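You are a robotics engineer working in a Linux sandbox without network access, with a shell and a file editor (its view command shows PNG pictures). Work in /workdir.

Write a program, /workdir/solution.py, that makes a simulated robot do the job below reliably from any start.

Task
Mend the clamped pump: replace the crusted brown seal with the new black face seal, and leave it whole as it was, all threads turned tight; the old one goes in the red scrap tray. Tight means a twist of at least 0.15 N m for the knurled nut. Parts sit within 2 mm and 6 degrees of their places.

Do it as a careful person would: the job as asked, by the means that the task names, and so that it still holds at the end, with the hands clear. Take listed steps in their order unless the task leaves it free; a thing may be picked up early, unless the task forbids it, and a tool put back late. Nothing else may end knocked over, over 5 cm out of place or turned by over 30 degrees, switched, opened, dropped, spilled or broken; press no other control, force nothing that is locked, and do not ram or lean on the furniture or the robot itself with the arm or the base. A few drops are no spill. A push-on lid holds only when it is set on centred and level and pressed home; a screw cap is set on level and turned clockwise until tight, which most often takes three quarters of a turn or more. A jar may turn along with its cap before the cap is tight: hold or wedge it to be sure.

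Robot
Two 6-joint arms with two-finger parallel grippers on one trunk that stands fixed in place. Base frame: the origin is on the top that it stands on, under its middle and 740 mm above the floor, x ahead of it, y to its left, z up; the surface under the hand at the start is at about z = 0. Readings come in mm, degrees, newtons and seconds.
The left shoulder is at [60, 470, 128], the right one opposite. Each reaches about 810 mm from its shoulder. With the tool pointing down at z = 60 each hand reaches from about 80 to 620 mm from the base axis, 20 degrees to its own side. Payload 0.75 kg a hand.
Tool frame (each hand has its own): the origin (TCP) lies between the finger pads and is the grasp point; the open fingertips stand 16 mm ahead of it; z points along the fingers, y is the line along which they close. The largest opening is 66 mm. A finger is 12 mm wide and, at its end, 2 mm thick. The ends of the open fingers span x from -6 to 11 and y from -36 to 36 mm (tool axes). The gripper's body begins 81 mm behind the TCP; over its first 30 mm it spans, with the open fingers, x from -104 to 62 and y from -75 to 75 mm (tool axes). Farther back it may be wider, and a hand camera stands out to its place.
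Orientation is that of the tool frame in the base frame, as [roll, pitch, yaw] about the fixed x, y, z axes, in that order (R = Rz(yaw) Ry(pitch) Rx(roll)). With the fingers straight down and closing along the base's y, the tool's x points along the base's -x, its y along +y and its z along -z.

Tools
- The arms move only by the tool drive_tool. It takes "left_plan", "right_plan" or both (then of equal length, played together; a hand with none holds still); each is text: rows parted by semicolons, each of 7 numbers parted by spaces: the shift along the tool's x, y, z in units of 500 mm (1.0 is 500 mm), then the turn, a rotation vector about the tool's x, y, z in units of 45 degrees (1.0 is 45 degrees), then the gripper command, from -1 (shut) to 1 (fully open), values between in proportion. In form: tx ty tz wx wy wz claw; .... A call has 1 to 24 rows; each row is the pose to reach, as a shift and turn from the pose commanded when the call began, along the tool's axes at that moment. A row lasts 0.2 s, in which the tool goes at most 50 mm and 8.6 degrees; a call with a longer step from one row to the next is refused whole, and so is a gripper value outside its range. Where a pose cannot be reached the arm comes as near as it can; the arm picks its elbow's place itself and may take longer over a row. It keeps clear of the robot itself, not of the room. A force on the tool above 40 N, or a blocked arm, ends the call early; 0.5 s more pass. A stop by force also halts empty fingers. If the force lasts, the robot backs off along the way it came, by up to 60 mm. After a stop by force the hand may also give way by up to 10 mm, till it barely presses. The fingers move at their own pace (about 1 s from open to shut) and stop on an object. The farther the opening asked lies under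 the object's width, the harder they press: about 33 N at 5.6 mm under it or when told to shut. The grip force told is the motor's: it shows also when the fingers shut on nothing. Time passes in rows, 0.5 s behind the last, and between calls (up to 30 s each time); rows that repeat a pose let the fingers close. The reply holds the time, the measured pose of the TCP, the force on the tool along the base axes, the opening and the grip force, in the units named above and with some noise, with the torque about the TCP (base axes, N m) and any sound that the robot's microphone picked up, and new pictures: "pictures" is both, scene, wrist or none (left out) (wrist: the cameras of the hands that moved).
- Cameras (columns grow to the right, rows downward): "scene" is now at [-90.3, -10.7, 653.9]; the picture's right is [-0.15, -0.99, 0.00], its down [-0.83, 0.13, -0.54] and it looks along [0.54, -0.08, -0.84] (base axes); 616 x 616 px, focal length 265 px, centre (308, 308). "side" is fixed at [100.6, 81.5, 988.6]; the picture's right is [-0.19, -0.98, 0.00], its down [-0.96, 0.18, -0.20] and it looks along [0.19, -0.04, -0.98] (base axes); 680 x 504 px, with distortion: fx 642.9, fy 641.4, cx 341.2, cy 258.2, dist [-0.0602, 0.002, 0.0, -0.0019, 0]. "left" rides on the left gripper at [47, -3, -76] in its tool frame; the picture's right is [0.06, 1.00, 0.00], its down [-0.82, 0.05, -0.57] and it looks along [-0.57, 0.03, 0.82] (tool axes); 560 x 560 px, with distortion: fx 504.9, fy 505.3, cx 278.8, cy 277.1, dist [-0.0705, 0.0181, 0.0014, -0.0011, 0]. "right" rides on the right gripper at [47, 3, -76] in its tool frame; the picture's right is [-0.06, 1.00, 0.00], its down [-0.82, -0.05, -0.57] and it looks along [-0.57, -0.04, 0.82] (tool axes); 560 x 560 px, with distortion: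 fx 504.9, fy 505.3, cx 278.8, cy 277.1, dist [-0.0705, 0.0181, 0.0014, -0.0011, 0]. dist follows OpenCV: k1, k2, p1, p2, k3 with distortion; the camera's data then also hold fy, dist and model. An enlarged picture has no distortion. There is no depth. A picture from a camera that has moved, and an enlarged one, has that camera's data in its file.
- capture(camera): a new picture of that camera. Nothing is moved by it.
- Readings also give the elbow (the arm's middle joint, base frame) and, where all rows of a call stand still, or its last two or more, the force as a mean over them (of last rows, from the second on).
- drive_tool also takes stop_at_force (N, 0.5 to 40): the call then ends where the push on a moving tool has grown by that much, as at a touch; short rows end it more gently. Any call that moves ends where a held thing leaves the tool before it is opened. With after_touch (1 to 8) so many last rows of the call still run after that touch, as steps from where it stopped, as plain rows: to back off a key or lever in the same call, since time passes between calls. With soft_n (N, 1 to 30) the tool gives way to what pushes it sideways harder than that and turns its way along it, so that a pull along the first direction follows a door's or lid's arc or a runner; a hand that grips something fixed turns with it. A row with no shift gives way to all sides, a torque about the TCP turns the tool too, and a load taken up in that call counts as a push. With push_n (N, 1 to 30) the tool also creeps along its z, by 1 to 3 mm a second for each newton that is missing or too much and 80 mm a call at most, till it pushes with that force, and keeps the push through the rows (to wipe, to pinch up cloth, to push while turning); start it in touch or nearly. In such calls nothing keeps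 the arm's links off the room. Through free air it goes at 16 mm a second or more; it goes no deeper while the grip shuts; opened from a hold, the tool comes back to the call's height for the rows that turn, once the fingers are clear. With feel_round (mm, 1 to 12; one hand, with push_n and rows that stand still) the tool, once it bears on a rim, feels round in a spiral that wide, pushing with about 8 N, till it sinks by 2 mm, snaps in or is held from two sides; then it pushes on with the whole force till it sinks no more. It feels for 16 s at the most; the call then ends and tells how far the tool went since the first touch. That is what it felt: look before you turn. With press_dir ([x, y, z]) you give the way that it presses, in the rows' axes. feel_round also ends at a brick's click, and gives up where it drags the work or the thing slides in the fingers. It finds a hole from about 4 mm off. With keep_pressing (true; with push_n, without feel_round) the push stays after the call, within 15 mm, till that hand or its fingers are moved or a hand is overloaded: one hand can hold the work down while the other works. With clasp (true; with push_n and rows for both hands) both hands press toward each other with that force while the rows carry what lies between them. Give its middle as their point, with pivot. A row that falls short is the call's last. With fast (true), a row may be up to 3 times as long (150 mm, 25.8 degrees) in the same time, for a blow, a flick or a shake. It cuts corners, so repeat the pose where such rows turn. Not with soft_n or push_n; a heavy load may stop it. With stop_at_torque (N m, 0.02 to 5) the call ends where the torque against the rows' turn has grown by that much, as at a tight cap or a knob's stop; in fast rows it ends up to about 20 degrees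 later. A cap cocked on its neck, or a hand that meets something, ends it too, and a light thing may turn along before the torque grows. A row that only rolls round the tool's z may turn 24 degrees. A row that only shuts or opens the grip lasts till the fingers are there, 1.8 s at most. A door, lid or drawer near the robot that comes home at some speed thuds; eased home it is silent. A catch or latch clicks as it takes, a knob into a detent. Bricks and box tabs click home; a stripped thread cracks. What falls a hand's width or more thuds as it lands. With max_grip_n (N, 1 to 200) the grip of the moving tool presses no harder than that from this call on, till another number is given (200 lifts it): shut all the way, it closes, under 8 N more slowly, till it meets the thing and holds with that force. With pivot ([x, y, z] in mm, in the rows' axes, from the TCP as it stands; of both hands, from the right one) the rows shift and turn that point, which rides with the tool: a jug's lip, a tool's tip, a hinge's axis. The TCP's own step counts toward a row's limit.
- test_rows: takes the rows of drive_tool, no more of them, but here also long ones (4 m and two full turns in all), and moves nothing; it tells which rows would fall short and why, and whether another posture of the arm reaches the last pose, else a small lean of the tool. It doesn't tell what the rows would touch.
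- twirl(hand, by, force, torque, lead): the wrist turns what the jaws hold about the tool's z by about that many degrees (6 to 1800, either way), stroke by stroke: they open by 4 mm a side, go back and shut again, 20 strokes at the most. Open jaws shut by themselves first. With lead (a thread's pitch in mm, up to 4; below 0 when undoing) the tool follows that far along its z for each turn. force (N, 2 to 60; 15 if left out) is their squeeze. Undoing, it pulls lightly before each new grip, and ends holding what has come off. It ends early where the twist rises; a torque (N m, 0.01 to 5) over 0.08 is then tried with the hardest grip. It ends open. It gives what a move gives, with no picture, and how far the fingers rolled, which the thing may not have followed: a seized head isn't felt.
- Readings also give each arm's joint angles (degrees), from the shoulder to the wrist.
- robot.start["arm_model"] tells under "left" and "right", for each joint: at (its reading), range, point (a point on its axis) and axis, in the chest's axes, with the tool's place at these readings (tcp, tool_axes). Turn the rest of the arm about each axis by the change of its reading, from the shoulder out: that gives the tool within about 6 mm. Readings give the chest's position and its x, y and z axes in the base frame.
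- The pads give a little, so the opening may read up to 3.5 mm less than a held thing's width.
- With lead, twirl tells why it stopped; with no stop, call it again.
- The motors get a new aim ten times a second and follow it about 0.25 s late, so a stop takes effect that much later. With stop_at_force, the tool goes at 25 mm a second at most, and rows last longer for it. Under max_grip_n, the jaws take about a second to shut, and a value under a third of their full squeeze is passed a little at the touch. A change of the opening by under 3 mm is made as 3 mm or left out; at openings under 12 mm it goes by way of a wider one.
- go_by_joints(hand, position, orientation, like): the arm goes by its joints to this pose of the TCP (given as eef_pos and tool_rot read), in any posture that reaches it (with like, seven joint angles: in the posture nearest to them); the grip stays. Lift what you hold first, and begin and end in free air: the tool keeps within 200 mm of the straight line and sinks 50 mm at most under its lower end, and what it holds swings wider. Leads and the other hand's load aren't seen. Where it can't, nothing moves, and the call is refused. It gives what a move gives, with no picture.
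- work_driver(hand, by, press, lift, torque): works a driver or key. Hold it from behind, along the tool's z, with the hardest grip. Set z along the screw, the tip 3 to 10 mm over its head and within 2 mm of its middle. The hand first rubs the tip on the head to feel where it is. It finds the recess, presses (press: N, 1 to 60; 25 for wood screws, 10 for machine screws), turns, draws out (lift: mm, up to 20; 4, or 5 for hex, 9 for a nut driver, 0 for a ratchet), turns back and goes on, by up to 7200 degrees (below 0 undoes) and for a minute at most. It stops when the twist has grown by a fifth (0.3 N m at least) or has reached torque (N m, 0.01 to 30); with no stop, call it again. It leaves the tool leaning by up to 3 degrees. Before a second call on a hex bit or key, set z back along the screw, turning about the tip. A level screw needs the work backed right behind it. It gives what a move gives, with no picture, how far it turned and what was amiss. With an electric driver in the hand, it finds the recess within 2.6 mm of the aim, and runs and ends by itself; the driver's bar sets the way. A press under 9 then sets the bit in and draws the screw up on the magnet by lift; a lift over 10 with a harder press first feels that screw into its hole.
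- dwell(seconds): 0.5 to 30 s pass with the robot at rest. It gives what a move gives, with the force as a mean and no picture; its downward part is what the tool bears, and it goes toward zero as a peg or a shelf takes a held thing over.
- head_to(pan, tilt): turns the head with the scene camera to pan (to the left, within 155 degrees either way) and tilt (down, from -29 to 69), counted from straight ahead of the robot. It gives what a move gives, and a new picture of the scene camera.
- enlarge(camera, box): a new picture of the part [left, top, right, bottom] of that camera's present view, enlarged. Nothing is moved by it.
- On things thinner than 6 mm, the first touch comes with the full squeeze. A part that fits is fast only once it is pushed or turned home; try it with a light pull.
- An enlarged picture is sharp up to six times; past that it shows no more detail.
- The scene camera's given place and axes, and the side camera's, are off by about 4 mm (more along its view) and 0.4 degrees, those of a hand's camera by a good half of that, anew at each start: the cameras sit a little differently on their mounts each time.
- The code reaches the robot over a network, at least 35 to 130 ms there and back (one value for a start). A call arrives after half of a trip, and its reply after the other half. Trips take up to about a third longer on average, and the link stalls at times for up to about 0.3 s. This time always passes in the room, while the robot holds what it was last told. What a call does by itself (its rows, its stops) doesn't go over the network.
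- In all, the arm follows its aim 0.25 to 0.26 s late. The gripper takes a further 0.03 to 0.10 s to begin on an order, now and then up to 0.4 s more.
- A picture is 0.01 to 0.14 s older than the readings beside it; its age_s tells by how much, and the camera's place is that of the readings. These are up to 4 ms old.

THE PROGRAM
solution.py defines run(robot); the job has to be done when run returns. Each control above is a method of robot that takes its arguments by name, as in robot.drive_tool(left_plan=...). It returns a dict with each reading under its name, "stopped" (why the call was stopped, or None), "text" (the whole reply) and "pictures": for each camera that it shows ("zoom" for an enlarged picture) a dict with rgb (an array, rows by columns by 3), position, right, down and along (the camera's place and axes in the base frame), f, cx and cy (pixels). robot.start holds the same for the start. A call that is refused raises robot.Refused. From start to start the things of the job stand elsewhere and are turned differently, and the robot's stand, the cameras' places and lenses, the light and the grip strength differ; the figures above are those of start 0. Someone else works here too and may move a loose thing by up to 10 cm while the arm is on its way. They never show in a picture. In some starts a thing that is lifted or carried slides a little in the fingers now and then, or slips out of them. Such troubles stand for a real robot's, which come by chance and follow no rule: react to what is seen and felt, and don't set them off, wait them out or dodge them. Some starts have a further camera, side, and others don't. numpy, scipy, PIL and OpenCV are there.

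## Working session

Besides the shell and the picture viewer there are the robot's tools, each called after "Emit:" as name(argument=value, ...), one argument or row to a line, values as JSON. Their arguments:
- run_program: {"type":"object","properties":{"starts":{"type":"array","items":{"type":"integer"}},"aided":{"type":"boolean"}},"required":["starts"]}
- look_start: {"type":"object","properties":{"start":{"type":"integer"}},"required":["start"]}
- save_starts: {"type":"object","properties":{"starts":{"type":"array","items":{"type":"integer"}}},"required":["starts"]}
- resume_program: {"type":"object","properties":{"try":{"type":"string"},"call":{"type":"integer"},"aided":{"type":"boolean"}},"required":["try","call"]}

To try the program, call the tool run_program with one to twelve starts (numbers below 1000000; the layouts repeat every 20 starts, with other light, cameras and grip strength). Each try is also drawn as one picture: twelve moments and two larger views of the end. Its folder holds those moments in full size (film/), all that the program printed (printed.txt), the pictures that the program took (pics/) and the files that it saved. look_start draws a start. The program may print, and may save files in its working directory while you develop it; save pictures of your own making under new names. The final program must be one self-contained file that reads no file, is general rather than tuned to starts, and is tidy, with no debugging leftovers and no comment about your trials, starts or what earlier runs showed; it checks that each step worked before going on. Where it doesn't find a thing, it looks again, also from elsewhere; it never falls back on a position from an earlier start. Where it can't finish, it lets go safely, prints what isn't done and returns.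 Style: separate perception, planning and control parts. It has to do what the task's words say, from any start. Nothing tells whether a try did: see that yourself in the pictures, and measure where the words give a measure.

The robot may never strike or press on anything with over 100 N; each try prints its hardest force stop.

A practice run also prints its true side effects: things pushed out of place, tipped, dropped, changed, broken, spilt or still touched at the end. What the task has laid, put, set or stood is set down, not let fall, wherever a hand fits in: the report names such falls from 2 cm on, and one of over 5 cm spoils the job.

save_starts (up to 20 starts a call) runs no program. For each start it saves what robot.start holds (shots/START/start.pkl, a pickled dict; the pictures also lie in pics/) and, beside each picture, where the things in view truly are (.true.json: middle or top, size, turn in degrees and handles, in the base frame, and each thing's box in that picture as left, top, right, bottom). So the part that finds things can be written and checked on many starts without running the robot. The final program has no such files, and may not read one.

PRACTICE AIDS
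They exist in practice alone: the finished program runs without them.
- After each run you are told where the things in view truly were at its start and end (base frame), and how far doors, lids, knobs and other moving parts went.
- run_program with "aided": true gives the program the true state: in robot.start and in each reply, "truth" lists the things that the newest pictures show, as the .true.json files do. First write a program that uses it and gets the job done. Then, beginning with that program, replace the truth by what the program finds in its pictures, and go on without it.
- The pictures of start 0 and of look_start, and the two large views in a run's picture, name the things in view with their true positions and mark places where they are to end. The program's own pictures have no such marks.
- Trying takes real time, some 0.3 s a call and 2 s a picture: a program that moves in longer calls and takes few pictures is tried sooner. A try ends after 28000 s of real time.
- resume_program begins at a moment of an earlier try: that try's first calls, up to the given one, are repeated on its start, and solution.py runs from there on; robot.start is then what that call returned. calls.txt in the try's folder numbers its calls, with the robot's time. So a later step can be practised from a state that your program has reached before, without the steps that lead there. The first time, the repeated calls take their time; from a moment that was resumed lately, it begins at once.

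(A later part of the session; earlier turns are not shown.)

```bash
cd /workdir && ls src && cat build.sh && wc -l src/* && cat src/a_*.py src/b_*.py
```

```text
__pycache__
a_geometry.py
b_shapes.py
c_parts.py
d_fitting.py
e_scene.py
f_planning.py
g_arm.py
h_watch.py
i_skills.py
j_job.py
#!/bin/bash
# build.sh [dev]
cd /workdir; cat src/[a-j]_*.py | grep -v '^from [a-j]_[a-z]* import \*$' > solution.py
[ "$1" = dev ] && cat devtail.py >> solution.py
python3 -m py_compile solution.py && wc -l solution.py
      0 src/__pycache__
     91 src/a_geometry.py
    123 src/b_shapes.py
    242 src/c_parts.py
    200 src/d_fitting.py
    189 src/e_scene.py
    323 src/f_planning.py
    215 src/g_arm.py
    137 src/h_watch.py
    271 src/i_skills.py
    124 src/j_job.py
   1915 totalwc: src/__pycache__: Is a directory
```

```bash
cd /workdir && cat src/c_*.py src/d_*.py
```

```text
from b_shapes import *
# ======================================================================
# Perception: the things of the job, each upright with its origin under its middle
# ======================================================================

STUD_SPAN = 46.0    # from the shaft to either stud
FLANGE_TOP = 74.0
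THREAD = 4.8        # how high a nut stands over its seat when it is free
TRAY_FLOOR = 4.0
PLATE_TOP = 5.3
FINGER_TIP = 16.2   # ahead of the TCP
FULL_OPENING = 66.0


def pump_shape():
    shape = Shape(2.0)
    shape.box((-49.9, 54.5), (-74.8, 74.8), (0, PLATE_TOP), rims=(True, True))
    for x in (-39, 44):
        for y in (-64, 64):
            shape.circle((x, y, 7.3), 3.9)
    quarter = [(29, 14.1), (8.1, 54.9)]
    half = quarter + [(-x, y) for x, y in reversed(quarter)]
    shape.prism(half + [(x, -y) for x, y in reversed(half)], (66.2, 73.5))
    shape.box((-27, 30), (-33, 33), (20, 54))
    shape.box((-15, 15), (-42, 42), (5, 55))
    shape.box((28, 51), (-20, 20), (20, 58))
    for side in (-1, 1):
        shape.box((28, 55.7), sorted((side * 20, side * 21.9)), (18, 62.3), rims=(False, True))
        shape.cylinder((0, side * STUD_SPAN, 0), 2.4, (FLANGE_TOP, 121), rims=(False, False))
    return shape


def bore_shape():
    """What the housing covers: the gasket and the shaft."""
    shape = Shape(1.5)
    shape.circle((0, 0, 76.2), 23.45)
    shape.circle((0, 0, 75.0), 20.7)
    shape.cylinder((0, 0, 0), 4, (FLANGE_TOP, 86.3), rims=(False, True))
    shape.cylinder((0, 0, 0), 3, (87, 99))
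    shape.circle((0, 0, 100), 2.1)
    return shape


def seal_shape():
    shape = Shape(1.0)
    shape.cylinder((0, 0, 0), 10, (0, 1.0), rims=(False, False), outline=False)
    shape.cylinder((0, 0, 0), 10.9, (1.0, 2.0), rims=(True, False), outline=False)
    shape.cylinder((0, 0, 0), 11.06, (2.0, 8.0), rims=(False, True))
    shape.cylinder((0, 0, 0), 8.42, (9.7, 12.2))
    for z in (0, 12.2):
        shape.circle((0, 0, z), 4.24)
    return shape


def impeller_shape():
    shape = Shape(1.0)
    shape.cylinder((0, 0, 0), 19.15, (0, 2.0), rims=(False, True), outline=False)
    shape.circle((0, 0, 0), 18.85)
    shape.circle((0, 0, 0), 3)
    shape.cylinder((0, 0, 0), 5.8, (2.0, 13), rims=(False, False), outline=False)
    shape.cylinder((0, 0, 0), 5.8, (13, 20.9), rims=(False, True))
    for angle in range(30, 360, 60):
        vane = upright(0, 0, 0, angle)
        shape.hull(apply(vane, [(x, y, z) for x in (6, 18.5) for y in (-1.05, 1.05) for z in (2.0, 12.2)]))
        shape.line(*apply(vane, [(x, y, 12.2) for x, y in ((7, -1.05), (18.5, -1.05), (18.5, 1.05), (7, 1.05))]))
    return shape


def housing_shape():
    shape = Shape(2.0)
    shape.cylinder((0, 0, 0), 27.95, (0, 37.4))
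    shape.circle((0, 0, 0), 23.85)
    shape.circle((0, 0, 39.1), 27)
    shape.cylinder((0, 0, 0), 14.05, (37.4, 58), rims=(False, False))
    shape.cylinder((0, 0, 0), 15, (58, 58.9), rims=(False, True), outline=False)
    shape.cylinder((0, 0, 0), 13.2, (58.9, 62), rims=(False, True), outline=False)
    shape.circle((0, 0, 62), 10.9)
    shape.cylinder((0, 0, 18.9), 9.5, (27, 50), axis=-X, rims=(False, False))
    shape.cylinder((0, 0, 18.9), 10.25, (50.5, 54), axis=-X, rims=(False, False))
    for radius in (7, 9.4):
        shape.circle((-54.4, 0, 18.9), radius, axis=X)
    for side in (-1, 1):
        shape.box((-7.8, 7.8), sorted((side * 27, side * STUD_SPAN)), (30.5, 38))
        shape.cylinder((0, side * STUD_SPAN, 0), 9, (30.5, 38), rims=(False, False), outline=False)
        shape.circle((0, side * STUD_SPAN, 38.2), 2.9)
        for z in (30.5, 38):
            shape.circle((0, side * STUD_SPAN, z), 9, arc=(-25 - 90 * side, 205 - 90 * side))
            for x in (-7.8, 7.8):
                shape.line((x, side * 28, z), (x, side * 41, z))
    return shape


def nut_shape():
    shape = Shape(1.0)
    shape.cylinder((0, 0, 0), 6.55, (0, 3), rims=(True, False))
    shape.cylinder((0, 0, 0), 10.76, (3, 11.3), rims=(True, False))
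    shape.cylinder((0, 0, 0), 10.59, (11.3, 12), rims=(False, True), outline=False)
    for z in (0, 12):
        shape.circle((0, 0, z), 2.86)
    return shape


def tray_shape():
    shape = Shape(2.0)
    shape.box((-52, 52), (-42, 42), (0, TRAY_FLOOR))
    for side in (-1, 1):
        shape.box((-52, 52), sorted((side * 42, side * 45)), (0, 28))
        shape.box(sorted((side * 52, side * 55)), (-42, 42), (0, 28))
        shape.line((-45, side * 45, 28), (45, side * 45, 28))
        shape.line((side * 55, -35, 28), (side * 55, 35, 28))
    return shape


def stand_shape():
    """The robot's mast and the feet of its arms, in the base frame."""
    shape = Shape(3.0)
    shape.cylinder((0, 0, 0), 52, (0, 12))
    shape.cylinder((0, 0, 0), 42, (0, 62))
    shape.hull([(x + dx, dy, z) for x, z in ((0, 40), (-195, 430)) for dx in (-28, 28) for dy in (-28, 28)])
    for y in (-470, 470):
        shape.cylinder((60, y, 0), 115, (0, 50))
        shape.cylinder((60, y, 0), 75, (0, 190))
    return shape


def finger_shape(opening, spacing=1.0):
    """Both fingers in the tool's frame."""
    shape = Shape(spacing)
    for side in (-1, 1):
        def at(x, y, z):
            return x, side * (opening / 2 + y), z
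        shape.line(at(8.1, 0, FINGER_TIP), at(-1.7, -0.1, FINGER_TIP), at(-22.5, 5.7, -40))
        shape.line(at(8.1, 1.9, FINGER_TIP), at(15.4, 17.6, -20))
        shape.hull([at(x, y, FINGER_TIP) for x in (-1.7, 8.1) for y in (0, 1.9)]
                   + [at(x, y, -60) for x in (-29.9, 23.5) for y in (7.8, 35)])
    return shape


@lru_cache
def hand_skin(opening):
    """Points on the fingers and round the gripper's body, with some room to spare."""
    body = Shape(5.0)
    body.box((-108, 68), (-80, 80), (-125, -72))
    return np.vstack([finger_shape(opening, 2.0).skin, body.skin])


@dataclass(frozen=True)
class Band:
    """A round stretch of a part, between two heights, by which the fingers can hold it."""
    low: float
    high: float
    width: float  # the gripper's reading when they do

    @property
    def opening(self):
        """The opening with which they come and go."""
        return min(self.width + 11.5, FULL_OPENING)


@dataclass(eq=False)
class Kind:
    """What is known of a sort of part."""
    shape: Shape
    band: Band
    gates: tuple         # heights over its seat just above where it meets the shaft or the studs
    warmth: tuple        # the range of its colour, from bluish (below 0) to golden
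    period: float = 0.0  # the turn after which it looks the same; 0 if it is round
    push: float = 0.0    # the force that it is sent home with
    snaps: bool = False
    spare_bands: tuple = ()  # for when it has fallen over

    @cached_property
    def middle(self):
        return self.shape.skin.mean(0)

    @cached_property
    def radius(self):
        return np.linalg.norm(self.shape.skin - self.middle, axis=1).max()

    @cached_property
    def rests(self):
        """The poses in which it can lie with its middle over the origin, the most upright first."""
        planes = np.unique(ConvexHull(np.vstack(self.shape.lumps)).equations.round(5), axis=0)
        heights = -planes @ np.r_[self.middle, 1]
        feet = self.middle + heights[:, None] * planes[:, :3]
        stable = (feet @ planes[:, :3].T + planes[:, 3]).max(1) < 0.002
        rests = []
        for height, up in sorted(zip(heights[stable], -planes[stable, :3]), key=lambda face: face[0]):
            if all(up @ rest[2, :3] < 0.975 for rest in rests):
                rests.append(pose(height * Z - tipping(up) @ self.middle, tipping(up)))
        return sorted(rests, key=tilt_of)

    @cached_property
    def aspects(self):
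        """For each rest that looks different from the others, its poses all the way round."""
        def look(rest):
            side = round(math.degrees(math.atan2(rest[2, 1], rest[2, 0])))
            return round(tilt_of(rest) / 5), side % self.period if self.period else 0

        return [[upright(0, 0, 0, yaw) @ rest
                 for yaw in np.arange(0, 360 if abs(rest[2, 2]) < 0.99 else self.period or 1, 12)]
                for rest in {look(rest): rest for rest in self.rests}.values()]

    def settled(self, frame, within):
        """The pose tipped about its middle into the nearest rest, if that takes no more than this angle."""
        up = max((frame[:3, :3] @ rest[2, :3] for rest in self.rests), key=lambda up: up[2])
        if up[2] < math.cos(math.radians(within)):
            return frame
        middle = apply(frame, self.middle)
        return pose(middle, tipping(up)) @ shifted(frame, -middle)


PUMP, BORE, TRAY, STAND = pump_shape(), bore_shape(), tray_shape(), stand_shape()
NUT = Kind(nut_shape(), Band(4, 12, 20.3), (13,), (0.5, 4))
HOUSING = Kind(housing_shape(), Band(42, 58, 27), (36, 21), (-0.4, 0.3), period=360, push=10,
               spare_bands=(Band(0, 28, 55),))
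IMPELLER = Kind(impeller_shape(), Band(13.8, 20.5, 11.7), (17,), (-0.25, 0.3), period=60, push=34, snaps=True,
                spare_bands=(Band(0, 2, 37),))
OLD_SEAL = Kind(seal_shape(), Band(2.3, 8, 20.7), (29,), (0.15, 1.3))
NEW_SEAL = Kind(seal_shape(), Band(2.3, 8, 20.5), (29,), (-2, 0.12), push=14)


@dataclass(eq=False)
class Part:
    name: str
    kind: Kind
    seat: np.ndarray          # its place on the pump, in the pump's frame
    frame: np.ndarray = None  # where it was last seen
    mounted: bool = True      # it is on its shaft or stud
    fitted: bool = True       # and sits there as it should
    lost: bool = False
    rise: float = 0.0         # of a nut on its stud, over its seat

    @property
    def skin(self):
        return apply(self.frame, self.kind.shape.skin)

    @property
    def middle(self):
        return apply(self.frame, self.kind.middle)


from c_parts import *
# ======================================================================
# Perception: pictures, and fitting shapes to their edges
# ======================================================================

class View:
    """A picture with its lens, its camera's pose (eye), and the things known to block its sight (screens)."""

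    def __init__(self, picture):
        self.rgb = np.asarray(picture["rgb"])
        axes = np.column_stack([picture["right"], picture["down"], picture["along"]])
        self.reported = pose(picture["position"], Rotation.from_matrix(axes).as_matrix())
        self.eye, self.screens = self.reported, []
        self.focal = np.array([picture["f"], picture.get("fy", picture["f"])], float)
        self.centre = np.array([picture["cx"], picture["cy"]], float) - 0.5
        self.distortion = np.array(picture.get("dist", np.zeros(5)), float)
        self.size = np.array(self.rgb.shape[1::-1])
        self.tone = cv2.GaussianBlur(np.sqrt(self.rgb.astype(np.float32) * 255), (0, 0), 0.8)
        self._ridges = {}

    def project(self, points):
        """Pixels of points given in the camera's frame."""
        x, y = np.clip(points[..., :2] / np.maximum(points[..., 2:], 1e-3), -2, 2).T
        k1, k2, p1, p2, k3 = self.distortion
        r2 = x * x + y * y
        radial = 1 + r2 * (k1 + r2 * (k2 + r2 * k3))
        bent = [x * radial + 2 * p1 * x * y + p2 * (r2 + 2 * x * x),
                y * radial + p1 * (r2 + 2 * y * y) + 2 * p2 * x * y]
        return np.array(bent).T * self.focal + self.centre

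    def rays(self, pixels):
        """Directions, in the camera's frame, in which pixels look."""
        lens = np.array([[self.focal[0], 0, self.centre[0]], [0, self.focal[1], self.centre[1]], [0, 0, 1]])
        flat = cv2.undistortPoints(np.asarray(pixels, float).reshape(-1, 1, 2), lens, self.distortion)[:, 0]
        return unit(np.c_[flat, np.ones(len(flat))])

    def shows(self, pixels, border=3):
        return ((pixels > border) & (pixels < self.size - 1 - border)).all(-1)

    def box(self, points, border=0):
        """The part of the picture that takes in these points of the base frame."""
        pixels = self.project(apply(inverse(self.eye), points))
        return np.clip(np.r_[pixels.min(0) - border, pixels.max(0) + border], 0, np.tile(self.size, 2))

    def sample(self, image, pixels):
        pixels = pixels.astype(np.float32)
        return cv2.remap(image, pixels[..., 0], pixels[..., 1], cv2.INTER_LINEAR, borderMode=cv2.BORDER_REPLICATE)

    def crossings(self, pixels, normals, reach):
        """Colour edges on short lines across the expected ones: their offsets and strengths (0 to 1)."""
        steps = np.arange(-reach - 2, reach + 3.0)
        lines = pixels[:, None] + steps[:, None] * normals[:, None]
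        along = normals[:, None, ::-1] * (1, -1)
        profile = sum(self.sample(self.tone, lines + k * along) for k in (-2, -1, 0, 1, 2)) / 5
        slope = np.linalg.norm(profile[:, 2:] - profile[:, :-2], axis=2) / 2
        before, here, after = slope[:, :-2], slope[:, 1:-1], slope[:, 2:]
        floor = 1.0 + np.percentile(slope, 30)
        strength = np.where((here > before) & (here >= after), np.clip(here / floor - 1, 0, None), 0)
        offset = steps[2:-2] + np.clip(0.5 * (before - after) / np.minimum(before - 2 * here + after, -1e-6), -0.5, 0.5)
        best = np.argsort(-strength, axis=1)[:, :5]
        strength = np.take_along_axis(strength, best, 1)
        return np.take_along_axis(offset, best, 1), strength / (strength + 1.5)

    def ridges(self, shrink):
        """Edge strength in eight directions, on a shrunk picture."""
        if shrink not in self._ridges:
            small = cv2.resize(self.tone, None, fx=1 / shrink, fy=1 / shrink, interpolation=cv2.INTER_AREA)
            gx, gy = (cv2.Sobel(small, cv2.CV_32F, dx, 1 - dx) / 8 for dx in (1, 0))
            whole = np.sqrt((gx ** 2 + gy ** 2).sum(2)) + 1e-6
            maps = []
            for angle in np.arange(8) * np.pi / 8:
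                part = np.linalg.norm(gx * math.cos(angle) + gy * math.sin(angle), axis=2)
                ridge = cv2.GaussianBlur((part / whole) ** 6 * whole ** 2 / (whole ** 2 + 25), (0, 0), 0.8)
                maps.append(ridge - 0.7 * cv2.GaussianBlur(ridge, (0, 0), 5))
            self._ridges[shrink] = np.array(maps)
        return self._ridges[shrink]


@dataclass
class Fit:
    frame: np.ndarray      # the shape's pose in the camera's frame
    share: float = 0.0     # the share of its visible edge points that lie on an edge of the picture
    count: int = 0         # how many do
    information: np.ndarray = field(default_factory=lambda: np.zeros((6, 6)))  # along the shape's axes

    @property
    def merit(self):
        return self.count * self.share


def screened(points, screens):
    """Which points lie behind a screen: a shape and its pose. All is in the camera's frame."""
    hidden = np.zeros(len(points), bool)
    for shape, frame in screens:
        back = inverse(frame)
        hidden |= shape.hides(back[:3, 3], apply(back, points), 0.7)
    return hidden


def visible_edges(view, shape, frame, screens):
    """The shape's edge points in view: in its own frame, as pixels, and their normals in the picture."""
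    eye = inverse(frame)[:3, 3]
    points, tangents = shape.edges(eye)
    seen = apply(frame, points)
    pixels = view.project(seen)
    run = view.project(seen + 0.1 * tangents @ frame[:3, :3].T) - pixels
    keep = view.shows(pixels) & (seen[:, 2] > 10)
    keep &= np.linalg.norm(run, axis=1) > 0.025 * view.focal[0] / np.maximum(seen[:, 2], 10)
    keep[keep] = ~shape.hides(eye, points[keep])
    keep[keep] = ~screened(seen[keep], screens)
    return points[keep], pixels[keep], unit(run[keep])[:, ::-1] * (1, -1)


def edge_jacobian(view, frame, points, normals):
    """How each edge point moves across its edge with a shift and turn along the shape's own axes."""
    seen = apply(frame, points)
    gain = normals * view.focal / seen[:, 2:]
    pull = np.c_[gain, -(gain * seen[:, :2]).sum(1) / seen[:, 2]] @ frame[:3, :3]
    return np.c_[pull, np.radians(np.cross(points, pull))]


def refine(view, shape, frame, slack, screens=(), reaches=(8, 4, 3), prior=None):
    """Pull a shape onto the nearby edges. slack: how far off the prior may be, along its six axes."""
    prior = frame if prior is None else prior
    stiffness = np.diag(1 / np.asarray(slack, float) ** 2)
    fit = Fit(frame)
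    for reach in reaches:
        points, pixels, normals = visible_edges(view, shape, frame, screens)
        if len(points) < 8:
            return Fit(frame)
        offsets, strengths = view.crossings(pixels, normals, reach)
        for width in np.geomspace(reach * 0.6, max(reach * 0.25, 0.7), 5):
            moved = ((view.project(apply(frame, points)) - pixels) * normals).sum(1)
            gaps = offsets - moved[:, None]
            votes = strengths * np.exp(-0.5 * (gaps / width) ** 2)
            votes /= votes.sum(1, keepdims=True) + 0.25
            weight = 0.25 / width ** 2
            jacobian = edge_jacobian(view, frame, points, normals)
            information = weight * jacobian.T @ (votes.sum(1)[:, None] * jacobian) + stiffness
            drift = difference(inverse(frame) @ prior, np.eye(4))
            step = np.linalg.solve(information, weight * jacobian.T @ (votes * gaps).sum(1) + stiffness @ drift)
            frame = frame @ nudged(np.eye(4), step)
        hits = ((abs(gaps) < 1.3) & (strengths > 0.2)).any(1)
        fit = Fit(frame, hits.mean(), int(hits.sum()), information - stiffness)
    return fit


def search(view, shape, guesses, radius, screens=(), shrink=3, keep=3):
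    """Slide each guess over the picture by up to radius pixels; the poses that match best."""
    span = math.ceil(radius / shrink)
    maps = np.pad(view.ridges(shrink), ((0, 0), (span, span + 1), (span, span + 1)))
    found = []
    for guess in guesses:
        points, pixels, normals = visible_edges(view, shape, guess, screens)
        if len(points) < 8:
            continue
        pick = slice(None, None, math.ceil(len(points) / 400))
        cells = np.rint((pixels[pick] + 0.5) / shrink - 0.5).astype(int)
        ways = np.rint(np.arctan2(normals[pick, 1], normals[pick, 0]) / (np.pi / 8)).astype(int) % 8
        score = sum(maps[w, v:v + 2 * span + 1, u:u + 2 * span + 1] for w, (u, v) in zip(ways, cells)) / len(cells)
        middle = pixels.mean(0)
        for _ in range(2):
            row, column = np.unravel_index(score.argmax(), score.shape)
            old, new = view.rays([middle, middle + shrink * (np.array([column, row]) - span)])
            swing = pose(axes=turn(np.degrees(np.cross(old, new))))
            found.append((score[row, column], guess, swing @ guess, apply(guess, points).mean(0), swing))
            score[max(row - 2, 0):row + 3, max(column - 2, 0):column + 3] = -1
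    found.sort(key=lambda entry: -entry[0])
    return [shifted(guess, apply(swing, centre) - centre) for _, guess, _, centre, swing in found[:keep]]


def match(view, shape, guesses, radius, slack, others=()):
    """The best fit within radius (mm) of any guess. Guesses and other things' poses are in the base frame."""
    back = inverse(view.eye)
    guesses = [back @ guess for guess in guesses]
    screens = view.screens + [(other, back @ frame) for other, frame in others]
    pixels = radius * view.focal[0] / max(apply(guesses[0], shape.points.mean(0))[2], 30)
    starts = search(view, shape, guesses, pixels, screens, max(2, math.ceil(pixels / 35)), 3 + len(guesses) // 8)
    fits = [refine(view, shape, start, slack, screens) for start in starts]
    return max(fits, key=lambda fit: fit.merit, default=Fit(guesses[0]))


def match_any(view, kind, point, radius, others):
    """The best fit of a part that lies, in whatever way, within radius of a point."""
    fits = [match(view, kind.shape, pose(point) @ np.array(poses), radius, [6, 6, 6, 4, 4, 4], others)
            for poses in kind.aspects]
    return max(fits, key=lambda fit: fit.merit)


def looks_like(view, kind, fit, share=0.6):
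    """Whether a fit has the edges and the colour of this kind of part."""
    points = apply(fit.frame, kind.shape.skin[::5])
    pixels = view.project(points)
    pixels = pixels[view.shows(pixels) & ~screened(points, view.screens)]
    if fit.share < share or fit.count < 25 or len(pixels) < 10:
        return False
    tones = np.log(view.sample(view.rgb, pixels[None])[0] + 8.0)
    return kind.warmth[0] < np.median(tones[:, 0] - tones[:, 2]) < kind.warmth[1]
```

```bash
cd /workdir && cat src/e_*.py
```

```text
from d_fitting import *
# ======================================================================
# Perception: the table and what is on it
# ======================================================================

CELL = 2.0
GRID = np.stack(np.meshgrid(np.arange(-100, 700, CELL), np.arange(-620, 620, CELL), [0.0], indexing="ij"), -1)[:, :, 0]


def cells_of(points):
    """Row and column of the grid's cell under each point."""
    return tuple(np.clip((points[..., i] - GRID[0, 0, i]) / CELL + 0.5, 0, GRID.shape[i] - 1).astype(int)
                 for i in (0, 1))


def widened(image, margin):
    size = 2 * round(margin / CELL) + 1
    return cv2.dilate(image.astype(np.float32), cv2.getStructuringElement(cv2.MORPH_ELLIPSE, (size, size)))


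def heights_of(points):
    """The highest of these points over each cell."""
    heights = np.zeros(GRID.shape[:2])
    np.maximum.at(heights, cells_of(points), points[:, 2])
    return heights


def tinted(colours, hue, spread):
    hues, saturation, _ = np.moveaxis(cv2.cvtColor(colours.astype(np.float32), cv2.COLOR_RGB2HSV), 2, 0)
    return (abs(wrap(hues - hue)) < spread) & (saturation > 0.45)


brass, red = partial(tinted, hue=42, spread=16), partial(tinted, hue=2, spread=16)


class Overview:
    """What pictures from one place show, laid out on the table's grid."""

    def __init__(self, views):
        self.origin = views[0].eye[:3, 3]
        self.colours, self.seen = np.zeros(GRID.shape, np.float32), np.zeros(GRID.shape[:2], bool)
        for view in views:
            points = apply(inverse(view.eye), GRID)
            pixels = view.project(points)
            inside = view.shows(pixels) & (points[..., 2] > 20)
            inside[inside] = ~screened(points[inside], view.screens)
            smooth = cv2.GaussianBlur(view.rgb.astype(np.float32), (0, 0), 1)
            self.colours[inside] = view.sample(smooth, pixels)[inside]
            self.seen |= inside
        self.tones = np.log(self.colours + 8)
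        light = self.tones.mean(2)
        tint = self.tones - light[..., None]
        usual = self.seen & (tint[..., 0] < np.percentile(tint[self.seen, 0], 40))
        self.bare = self.seen & (np.linalg.norm(tint - np.median(tint[usual], 0), axis=2) < 0.11)
        self.bare &= light > np.median(light[usual]) - 0.8

    def covered(self, points, margin):
        """The cells that a thing with this skin hides."""
        mask = np.zeros(self.seen.shape, bool)
        points = points[points[:, 2] < self.origin[2] - 20]
        drop = self.origin[2] / (self.origin[2] - points[:, 2:])
        mask[cells_of(self.origin + (points - self.origin) * drop)] = True
        return widened(mask, margin) > 0

    def shows(self, points):
        """Whether there is something about where a thing with this skin should be."""
        return (self.covered(points, 10) & ~self.bare).sum() > 0.55 * self.covered(points, 1).sum()

    def changed(self, earlier):
        """The cells that look different from an earlier overview."""
        change = self.tones - earlier.tones
        change -= np.median(change[self.bare & earlier.bare], 0)
        return self.seen & earlier.seen & (np.linalg.norm(change, axis=2) > 0.3)

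    def lifted(self, points, height):
        """Where things seen at these points of the table are, if they are at this height."""
        return self.origin + (points - self.origin) * (1 - height / self.origin[2])

    def patches(self, mask, height, least):
        """The points of each patch of at least this area, were they at this height; the largest first."""
        _, labels, stats, _ = cv2.connectedComponentsWithStats((mask & ~self.bare).astype(np.uint8))
        areas = stats[1:, cv2.CC_STAT_AREA] * CELL ** 2
        return [self.lifted(GRID[labels == 1 + i], height) for i in np.argsort(-areas) if areas[i] >= least]

    def pump_guesses(self):
        """Where pairs of brass nuts are as far apart as the pump's, the nearest first."""
        nuts = [patch.mean(0) for patch in self.patches(brass(self.colours), 121, 200)]
        pairs = [(a, b) for a in nuts for b in nuts if a[1] > b[1] and abs(math.dist(a, b) - 2 * STUD_SPAN) < 8]
        return [upright(*(a + b)[:2] / 2, 0, math.degrees(math.atan2(b[0] - a[0], a[1] - b[1])))
                for a, b in sorted(pairs, key=lambda pair: pair[0][0] + pair[1][0])]

    def tray_guesses(self):
        guesses = []
        for patch in self.patches(red(self.colours), 20, 4000):
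            (x, y), (length, width), yaw = cv2.minAreaRect(patch[:, :2].astype(np.float32))
            guesses.append(upright(x, y, 0, yaw + 90 * (width > length)))
        return guesses


class Scene:
    """Where everything is believed to be."""

    def __init__(self):
        self.pump = self.tray = None
        self.nuts = [Part(f"{name} nut", NUT, upright(0, y, 112)) for name, y in
                     (("left", STUD_SPAN), ("right", -STUD_SPAN))]
        self.housing = Part("housing", HOUSING, upright(0, 0, FLANGE_TOP))
        self.impeller = Part("impeller", IMPELLER, upright(0, 0, 86))
        self.old_seal = Part("old seal", OLD_SEAL, upright(0, 0, FLANGE_TOP))
        self.new_seal = Part("new seal", NEW_SEAL, upright(0, 0, FLANGE_TOP), mounted=False, fitted=False, lost=True)
        self.parts = [*self.nuts, self.housing, self.impeller, self.old_seal, self.new_seal]
        self.clutter = np.zeros(GRID.shape[:2])     # the heights of all that isn't of the job
        self.free = np.zeros(GRID.shape[:2], bool)  # where the table shows

    def place_pump(self, frame):
        self.pump = frame
        for part in self.parts:
            part.frame = frame @ part.seat

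    def pump_shape(self):
        return PUMP.joined(HOUSING.shape, self.housing.seat) if self.housing.fitted else PUMP.joined(BORE)

    def in_tray(self, point):
        return (abs(apply(inverse(self.tray), point) - 15 * Z) < (52, 42, 15)).all()

    def floor(self, point):
        """The height of the table, or of what lies flat on it, under a point."""
        on_plate = (abs(apply(inverse(self.pump), point)[:2]) < (52, 75)).all()
        return TRAY_FLOOR if self.in_tray(point * (1, 1, 0) + Z) else PLATE_TOP * on_plate

    def is_set_aside(self, part):
        """Whether a part stands on the bare table."""
        return tilt_of(part.frame) < 1 and part.frame[2, 3] < 8 and not self.floor(part.middle)

    def is_on_shaft(self, part):
        offset = inverse(self.pump @ part.seat) @ part.frame
        return math.hypot(*offset[:2, 3]) < 3 and -4 < offset[2, 3] < part.kind.gates[0] - 4 and tilt_of(offset) < 7

    def known(self, without=()):
        """Shape and pose of each part whose place is known."""
        return [(part.kind.shape, part.frame) for part in self.parts if not part.lost and part not in without]

    def skins(self, without=()):
        things = [(STAND, np.eye(4)), (PUMP, self.pump), (BORE, self.pump), (TRAY, self.tray), *self.known(without)]
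        return np.vstack([apply(frame, shape.skin) for shape, frame in things if frame is not None])

    def strangers(self, overview):
        """The cells that show neither the table nor a known thing."""
        return overview.seen & ~overview.bare & ~overview.covered(self.skins(), 7)

    def note_clutter(self, overview):
        """Take each unknown thing to rise steeply from its near edge on."""
        mask = cv2.morphologyEx(self.strangers(overview).astype(np.uint8), cv2.MORPH_OPEN, np.ones((4, 4)))
        run = np.cumsum(mask, 0, dtype=int)
        run -= np.maximum.accumulate(np.where(mask, 0, run), 0)
        heights = np.minimum(mask * 10 + 2 * CELL * run, 270)
        self.clutter = np.maximum(heights, 0.8 * cv2.dilate(heights.astype(np.float32), np.ones((1, 21))) - 40)
        self.free = overview.bare

    def relief(self, margin, without=()):
        """The height of the highest thing within the margin of each cell."""
        return widened(np.maximum(self.clutter, heights_of(self.skins(without))), margin)

    def leads(self, part, overview, earlier):
        """The points on which a lost part may lie, the likeliest first."""
        tops, size = widened(heights_of(self.skins()), 4), part.kind.radius
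        odd = self.strangers(overview) if earlier is None else overview.changed(earlier)
        odd = cv2.morphologyEx(odd.astype(np.uint8), cv2.MORPH_OPEN, np.ones((2, 2))) > 0

        def by_distance(points):
            return sorted(points, key=lambda point: math.dist(point[:2], part.middle[:2]))

        def grounded(point):
            return np.r_[point[:2], self.floor(point)]

        points = []
        for mask in (odd, self.strangers(overview) & ~odd):
            patches = [patch for patch in overview.patches(mask, 0, 0.3 * size ** 2)
                       if len(patch) * CELL ** 2 < 8 * size ** 2]
            for point in by_distance(patch.mean(0) for patch in patches)[:3]:
                ray = overview.lifted(point, np.arange(170, 0, -2)[:, None]) - part.kind.middle[2] * Z
                perches = ray[(ray[:, 2] <= tops[cells_of(ray)]) & (ray[:, 2] > 15)]
                points += [*perches[:1], grounded(overview.lifted(point, part.kind.middle[2]))]
        hidden = GRID[::11, ::11][(~overview.bare & (self.clutter < 60))[::11, ::11]]
        hidden = hidden[np.linalg.norm(hidden - part.middle * (1, 1, 0), axis=1) < 220]
        perches = [point + top * Z for point, top in zip(hidden, tops[cells_of(hidden)]) if 40 < top < 140]
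        return points + by_distance([(self.pump @ part.seat)[:3, 3], *perches, *map(grounded, hidden)])
```

```bash
cd /workdir && cat src/f_*.py
```

```text
from e_scene import *
# ======================================================================
# Planning: kinematics
# ======================================================================

class Trouble(Exception):
    """A step did not work."""


class Chain:
    """An arm's kinematics, and what has been learnt of the errors in its readings."""

    STRAIGHT_ELBOW = 11.2
    MOST_STRETCH = 592.0  # from the shoulder to the wrist

    def __init__(self, start, side):
        model, chest = start["arm_model"][side], np.array(start["chest position"])
        self.used = [i for i, (low, high) in enumerate(model["range"]) if high > low]
        self.rest = np.array(model["at"])[self.used]
        self.limits = np.array(model["range"])[self.used]
        self.points = np.array(model["point"])[self.used] + chest
        self.axes = unit(np.array(model["axis"])[self.used])
        self.tool = pose(model["tcp"] + chest, Rotation.from_matrix(np.array(model["tool_axes"]).T).as_matrix())
        self.shoulder, elbow, wrist = self.points[[1, 2, 4]]
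        self.lengths = math.dist(self.shoulder, elbow), math.dist(elbow, wrist), math.dist(wrist, self.tool[:3, 3])
        self.errors = np.zeros(9)  # of the six joints' readings, and of the shoulder's place
        self.doubt = np.diag(np.array([1.0, 1.0, 1.5, 2.0, 3.0, 5.0, 6.0, 6.0, 3.0]) ** 2)

    def forward(self, joints):
        """The tool's pose as the robot reads it, and how it shifts and turns with each joint."""
        frame, points, axes = np.eye(4), [], []
        for point, axis, swing in zip(self.points, self.axes, turn(self.axes * (joints - self.rest)[:, None])):
            points.append(apply(frame, point))
            axes.append(frame[:3, :3] @ axis)
            frame = frame @ pose(point - swing @ point, swing)
        frame = frame @ self.tool
        return frame, np.vstack([np.radians(np.cross(axes, frame[:3, 3] - points)).T, np.transpose(axes)])

    def pose_at(self, joints, errors=None):
        """The tool's true pose."""
        errors = self.errors if errors is None else errors
        return shifted(self.forward(joints + errors[:6])[0], errors[6:])

    def solve(self, goal, seed):
        """The joint angles near the seed that give this true pose, or None if it is out of reach."""
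        joints, goal = seed + self.errors[:6], shifted(goal, -self.errors[6:])
        for _ in range(30):
            frame, jacobian = self.forward(joints)
            error = difference(goal, frame)
            if abs(error).max() < 0.005:
                joints = joints - self.errors[:6]
                return joints if (abs(joints - self.limits.mean(1)) < np.ptp(self.limits, axis=1) / 2 - 3).all() else None
            step = np.linalg.solve(jacobian.T @ jacobian + 1e-3 * np.eye(6), jacobian.T @ error)
            joints += step * min(1, 20 / abs(step).max())
            joints[2] = max(joints[2], self.STRAIGHT_ELBOW + 6)
        return None

    def strain(self, tools):
        """How near each tool pose is to the end of the reach (inf: beyond it), and how far the hand is rolled."""
        upper, fore, hand = self.lengths
        away = tools[..., :3, 3] - hand * tools[..., :3, 2] - self.shoulder
        stretch, level = np.linalg.norm(away, axis=-1), np.linalg.norm(away[..., :2], axis=-1)
        outward = unit(away * (1, 1, 0))
        fold = np.arccos(np.clip((fore ** 2 + stretch ** 2 - upper ** 2) / (2 * fore * stretch), -1, 1))
        slope = (np.arctan2(away[..., 2], level) - fold)[..., None]
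        forearm = np.cos(slope) * outward + np.sin(slope) * Z
        bend = np.degrees(np.arccos(np.clip((forearm * tools[..., :3, 2]).sum(-1), -1, 1)))
        roll = np.degrees(np.arctan2((outward * tools[..., :3, 1]).sum(-1), -(outward * tools[..., :3, 0]).sum(-1)))
        able = (stretch < self.MOST_STRETCH) & (level > 160) & (bend > 25) & (bend < 116)
        return np.where(able, (np.maximum(stretch - 540, 0) / 25) ** 2, np.inf), roll

    def posture(self, goal):
        """The joint angles, elbow up, that give this pose."""
        away = goal[:3, 3] - self.lengths[2] * goal[:3, 2] - self.shoulder
        seed = np.array([math.degrees(math.atan2(away[1], away[0])) * self.axes[0, 2], 15, 75, 0, 90, 0.0])
        seed[5] = turn_vector(self.forward(seed)[0][:3, :3].T @ goal[:3, :3])[2] * self.roll_sense
        joints = self.solve(goal, seed)
        if joints is None:
            raise Trouble(f"the place {goal[:3, 3].round()} is out of reach")
        return joints

    @property
    def roll_sense(self):
        """Whether the last joint turns about the tool's z or against it."""
        return np.sign(self.axes[5] @ self.tool[:3, 2])

    def raised(self, joints, lift):
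        """The posture with the tool higher by lift, leaning outward as far as that takes; or None."""
        tool = shifted(self.pose_at(joints), lift * Z)
        axis = np.cross(unit((tool[:3, 3] - self.shoulder) * (1, 1, 0)), Z)
        for lean in range(0, 36, 5):
            leaning = nudged(tool, np.r_[0, 0, 0, lean * axis])
            if lift == 0 or np.isfinite(self.strain(leaning)[0]):
                return self.solve(leaning, joints)
        return None

    def drift(self, travel):
        """The errors change with the posture: grow the doubt for a move of so many degrees."""
        self.doubt += np.diag(np.r_[[0.01] * 3, [0.03] * 3, [0.15] * 3] ** 2 * (1 + min(travel, 120) / 2))

    def learn(self, joints, seen, place, noise):
        """Kalman update: in this posture a thing was seen at that pose from the tool, and it is at this place."""
        def miss(errors):
            return difference(inverse(place) @ self.pose_at(joints, errors) @ seen, np.eye(4))

        before = self.errors.copy()
        for _ in range(3):
            now = miss(self.errors)
            slope = np.column_stack([(miss(self.errors + 0.01 * way) - now) / 0.01 for way in np.eye(9)])
            gain = self.doubt @ slope.T @ np.linalg.inv(slope @ self.doubt @ slope.T + noise)
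            self.errors = before - gain @ (now + slope @ (before - self.errors))
        self.doubt = (np.eye(9) - gain @ slope) @ self.doubt


# ======================================================================
# Planning: grasps, places and routes
# ======================================================================

AZIMUTHS = np.arange(0, 360, 15)
TILTS = np.arange(-32, 33, 8)  # about the line along which the fingers close
PAD_MIDDLE = 2.0               # along the tool's x


def stance(anchor, azimuth=0.0, tilt=0.0):
    """The tool pointing down with this point of it at the origin."""
    axes = turn(azimuth * Z) @ DOWN @ turn(tilt * Y)
    return pose(-axes @ anchor, axes)


@lru_cache
def grasps_of(band):
    """The tool's poses in the frame of an upright part that it holds, by tilt and azimuth."""
    anchor = (PAD_MIDDLE, 0, FINGER_TIP - (band.high - band.low) / 2)
    return np.array([[shifted(stance(anchor, azimuth, tilt), ((band.low + band.high) / 2 + 0.05 * abs(tilt)) * Z)
                      for azimuth in AZIMUTHS] for tilt in TILTS])


@lru_cache
def all_grasps_of(band):
    """The tool's poses from all sides, and how far each is from the band's middle (0 or 1)."""
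    stances = np.array([stance((PAD_MIDDLE, 0, FINGER_TIP - 5.5), azimuth, tilt)
                        for azimuth in AZIMUTHS for tilt in range(-180, 180, 5)])
    middle, reach = (band.low + band.high) / 2, max((band.high - band.low) / 2 - 5, 3.5)
    return (np.vstack([pose((middle + way * reach) * Z) @ stances for way in (-1, 0, 1)]),
            np.repeat([1, 0, 1], len(stances)))


def overlap(relief, tools, skin):
    """How much higher each tool pose would have to be for its skin to clear the relief."""
    points = skin @ np.swapaxes(tools[..., :3, :3], -1, -2) + tools[..., None, :3, 3]
    return (relief[cells_of(points)] - points[..., 2]).max(-1)


def awkwardness(kind, band, frame):
    """How poor each grasp from all sides is for a part that lies like this on the bare table."""
    grasps, off_middle = all_grasps_of(band)
    frame = pose((300, 0, frame[2, 3]), frame[:3, :3])
    tools = frame @ grasps
    lean, slope = np.degrees(np.arccos(np.clip(-tools[:, 2, 2], -1, 1))), np.degrees(np.arcsin(tools[:, 2, 1].clip(-1, 1)))
    able = (lean < 58) & (abs(slope) < 22)
    able[able] = overlap(widened(heights_of(apply(frame, kind.shape.skin)), 2), tools[able], hand_skin(band.opening)) < -0.5
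    return np.where(able, (lean / 30) ** 2 + (slope / 8) ** 2 + off_middle, np.inf)


@dataclass
class Transfer:
    cost: float = np.inf
    side: str = ""
    band: Band = None
    grasp: np.ndarray = None  # the tool in the part's frame
    goal: np.ndarray = None   # the part's pose at the end
    final: bool = True        # whether that is where it was wanted, or a stop on its way


def cheapest(transfers):
    return min(transfers, key=lambda transfer: transfer.cost, default=Transfer())


class Planner:
    def __init__(self, scene, chains):
        self.scene, self.chains = scene, chains
        self.tried = []  # tool poses that led to trouble

    def costs(self, side, tools, lift, opening, without=()):
        """How poor each of these tool poses is, to be come to from lift above; and the hand's roll in it."""
        chain = self.chains[side]
        strain, roll = chain.strain(tools)
        cost = np.maximum(strain, chain.strain(pose(lift * Z) @ tools)[0]) + (roll / 110) ** 2
        cost[abs(roll) > 145] = np.inf
        rail = np.linspace((0, -75, -95, 1), (0, 75, -95, 1), 7) @ np.swapaxes(tools[..., :3, :], -1, -2)
        cost += np.clip(70 - np.linalg.norm(rail - (0, 0, 110), axis=-1).min(-1), 0, 20) / 2  # too near the trunk
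        able = np.isfinite(cost)
        if able.any():
            tight, wide = (overlap(self.scene.relief(margin, without), tools[able], hand_skin(opening))
                           for margin in (2, 12))
            cost[able] += np.where(tight > 0, np.inf, np.clip(wide - max(wide.min(), 0), 0, 15) / 5)
        for tool in self.tried:
            near = np.linalg.norm(tools[..., :3, 3] - tool[:3, 3], axis=-1) < 30
            cost += 2 * near * np.maximum(tools[..., :3, 0] @ tool[:3, 0], 0) ** 8
        return cost, roll

    def grasp_costs(self, side, part, frame, on_pump):
        lift = part.kind.gates[0] + 12 if on_pump else 35
        return self.costs(side, frame @ grasps_of(part.kind.band), lift, part.kind.band.opening, [part])

    def paired(self, side, part, here, there, goal, keep_yaw=False):
        """The best grasp, given the grasp costs at both ends."""
        total = here[0][:, :, None] + there[0][:, None] + abs(here[1][:, :, None] - there[1][:, None]) / 150
        total += (TILTS[:, None, None] / 11) ** 2
        if keep_yaw:
            total += np.where(np.eye(len(AZIMUTHS)), 0, np.inf)
        tilt, first, last = np.unravel_index(total.argmin(), total.shape)
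        spin = upright(0, 0, 0, AZIMUTHS[last] - AZIMUTHS[first])
        return Transfer(total.min(), side, part.kind.band, grasps_of(part.kind.band)[tilt, first], goal @ spin)

    def spots(self, part, near):
        """Places on the table with room for a part and the fingers, the nearest to a point first."""
        free = self.scene.free & (self.scene.relief(2, [part]) < 1)
        room = CELL * cv2.distanceTransform(free.astype(np.uint8), cv2.DIST_L2, 5)
        needed = np.linalg.norm(part.kind.shape.skin[:, :2], axis=1).max() + 30
        points = GRID[::10, ::10][(room > needed)[::10, ::10]]
        points = points[points[:, 0] > 70]
        return points[np.argsort(np.linalg.norm(points - near * (1, 1, 0), axis=1))]

    def to_table(self, part, onward=None):
        """A transfer to a free spot; onward tells what it costs to go on from there."""
        start, best = part.frame[:3, 3], Transfer()
        for side in self.chains:
            here = self.grasp_costs(side, part, part.frame, part.mounted)
            for point in self.spots(part, start)[:400]:
                way = math.dist(point[:2], start[:2]) / 40
                if way + here[0].min() >= best.cost:
                    break
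                spot = pose(point)
                option = self.paired(side, part, here, self.grasp_costs(side, part, spot, False), spot)
                option.cost += way
                if onward and option.cost < best.cost:
                    option.cost += onward(option.goal)
                best = cheapest([best, option])
        return best

    def to_place(self, part, goal, on_pump):
        """A transfer to the goal, or to a spot on the way where no one arm and grasp will do."""
        keep_yaw = on_pump and part.kind.period > 0
        theres = {side: self.grasp_costs(side, part, goal, on_pump) for side in self.chains}
        if part.kind is HOUSING:  # only with the fingers toward its ears does the camera see the studs past it
            for cost, _ in theres.values():
                cost += np.where(abs(wrap(AZIMUTHS, 180)) > 15, np.inf, abs(wrap(AZIMUTHS, 180)) / 20)

        def direct(frame, mounted=False):
            return cheapest(self.paired(side, part, self.grasp_costs(side, part, frame, mounted), there, goal, keep_yaw)
                            for side, there in theres.items() if np.isfinite(there[0].min()))

        best = direct(part.frame, part.mounted)
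        if best.cost > 16:
            relay = self.to_table(part, lambda frame: direct(frame).cost)
            relay.final = False
            best = cheapest([best, relay])
        return best

    def righting(self, part):
        """A transfer that leaves a part that has fallen over more upright, or else with more room round it."""
        kind, options = part.kind, []
        for band in (kind.band, *kind.spare_bands):
            grasps = all_grasps_of(band)[0]
            lying = awkwardness(kind, band, shifted(part.frame, -min(part.skin[:, 2].min(), 0) * Z))
            theres = [(rest, awkwardness(kind, band, rest) + tilt_of(rest) / 4) for rest in kind.rests]
            for side in self.chains:
                here, able = lying.copy(), np.isfinite(lying)
                here[able] += self.costs(side, part.frame @ grasps[able], 35, band.opening, [part])[0]
                options += [Transfer((here + there).min(), side, band, grasps[(here + there).argmin()], rest, False)
                            for rest, there in theres if np.isfinite((here + there).min())]
        for option in sorted(options, key=lambda option: option.cost)[:12]:
            option.goal = self.resting_place(option.side, part, option.band, option.grasp, option.goal)
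            if option.goal is not None:
                return option
        return Transfer()

    def resting_place(self, side, part, band, grasp, rest):
        """A pose on the table, near where it is, for a part that is held like this and is to lie like that."""
        turns = np.array([upright(0, 0, 0, azimuth) @ rest for azimuth in AZIMUTHS])
        roll = self.chains[side].strain(part.frame @ grasp)[1]
        for point in self.spots(part, part.middle)[:150]:
            cost, rolls = self.costs(side, pose(point + 3 * Z) @ turns @ grasp, 30, band.opening, [part])
            if cost.min() < 3:
                return shifted(turns[(cost + abs(rolls - roll) / 150).argmin()], point)
        return None

    def lookout(self, side, point, distance):
        """A tool pose from which its camera has a place in view at this distance, and its cost."""
        anchor = (15 - 0.42 * distance, 0, distance)
        tools = np.array([[shifted(stance(anchor, azimuth, tilt), point) for azimuth in AZIMUTHS] for tilt in TILTS])
        cost = self.costs(side, tools, 5, FULL_OPENING)[0] + (TILTS[:, None] / 16) ** 2
        cost[overlap(self.scene.relief(20), tools, hand_skin(FULL_OPENING)) > -20] = np.inf
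        sight = np.linspace((47, 0, -76), anchor, 30)[:-4]
        cost += np.clip(overlap(self.scene.relief(8), tools, sight), 0, 60) / 10
        return tools.reshape(-1, 4, 4)[cost.argmin()], cost.min()

    def turner(self, nut):
        """The side whose hand best turns all the way round over this nut."""
        tools = np.array([nut.frame @ shifted(stance((0, 0, FINGER_TIP), azimuth), 12 * Z) for azimuth in AZIMUTHS])
        if overlap(self.scene.relief(2, [nut]), tools, hand_skin(NUT.band.opening)).max() > 0:
            raise Trouble(f"there is no room to turn the {nut.name}")
        return min(self.chains, key=lambda side: math.dist(self.chains[side].shoulder, nut.frame[:3, 3]))

    def route(self, side, start, end, skin, without=()):
        """The two postures, above the start and the end, between which the lowest clear way leads."""
        chain, relief = self.chains[side], self.scene.relief(12, without)

        def clear(joints):
            return joints is not None and overlap(relief, chain.pose_at(joints), skin) < -8

        def lifted(joints):
            return [(lift, up) for lift in range(0, 250, 12) if clear(up := chain.raised(joints, lift))]

        pairs = itertools.product(lifted(start), lifted(end))
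        for (_, first), (_, last) in sorted(pairs, key=lambda pair: pair[0][0] + pair[1][0]):
            count = 3 + int(max(abs(last - first)[:3].max() / 1.5, abs(last - first).max() / 8))
            if all(clear(first + share * (last - first)) for share in np.arange(1, count) * 0.618034 % 1):
                return first, last
        raise Trouble(f"the {side} arm has no clear way")
```

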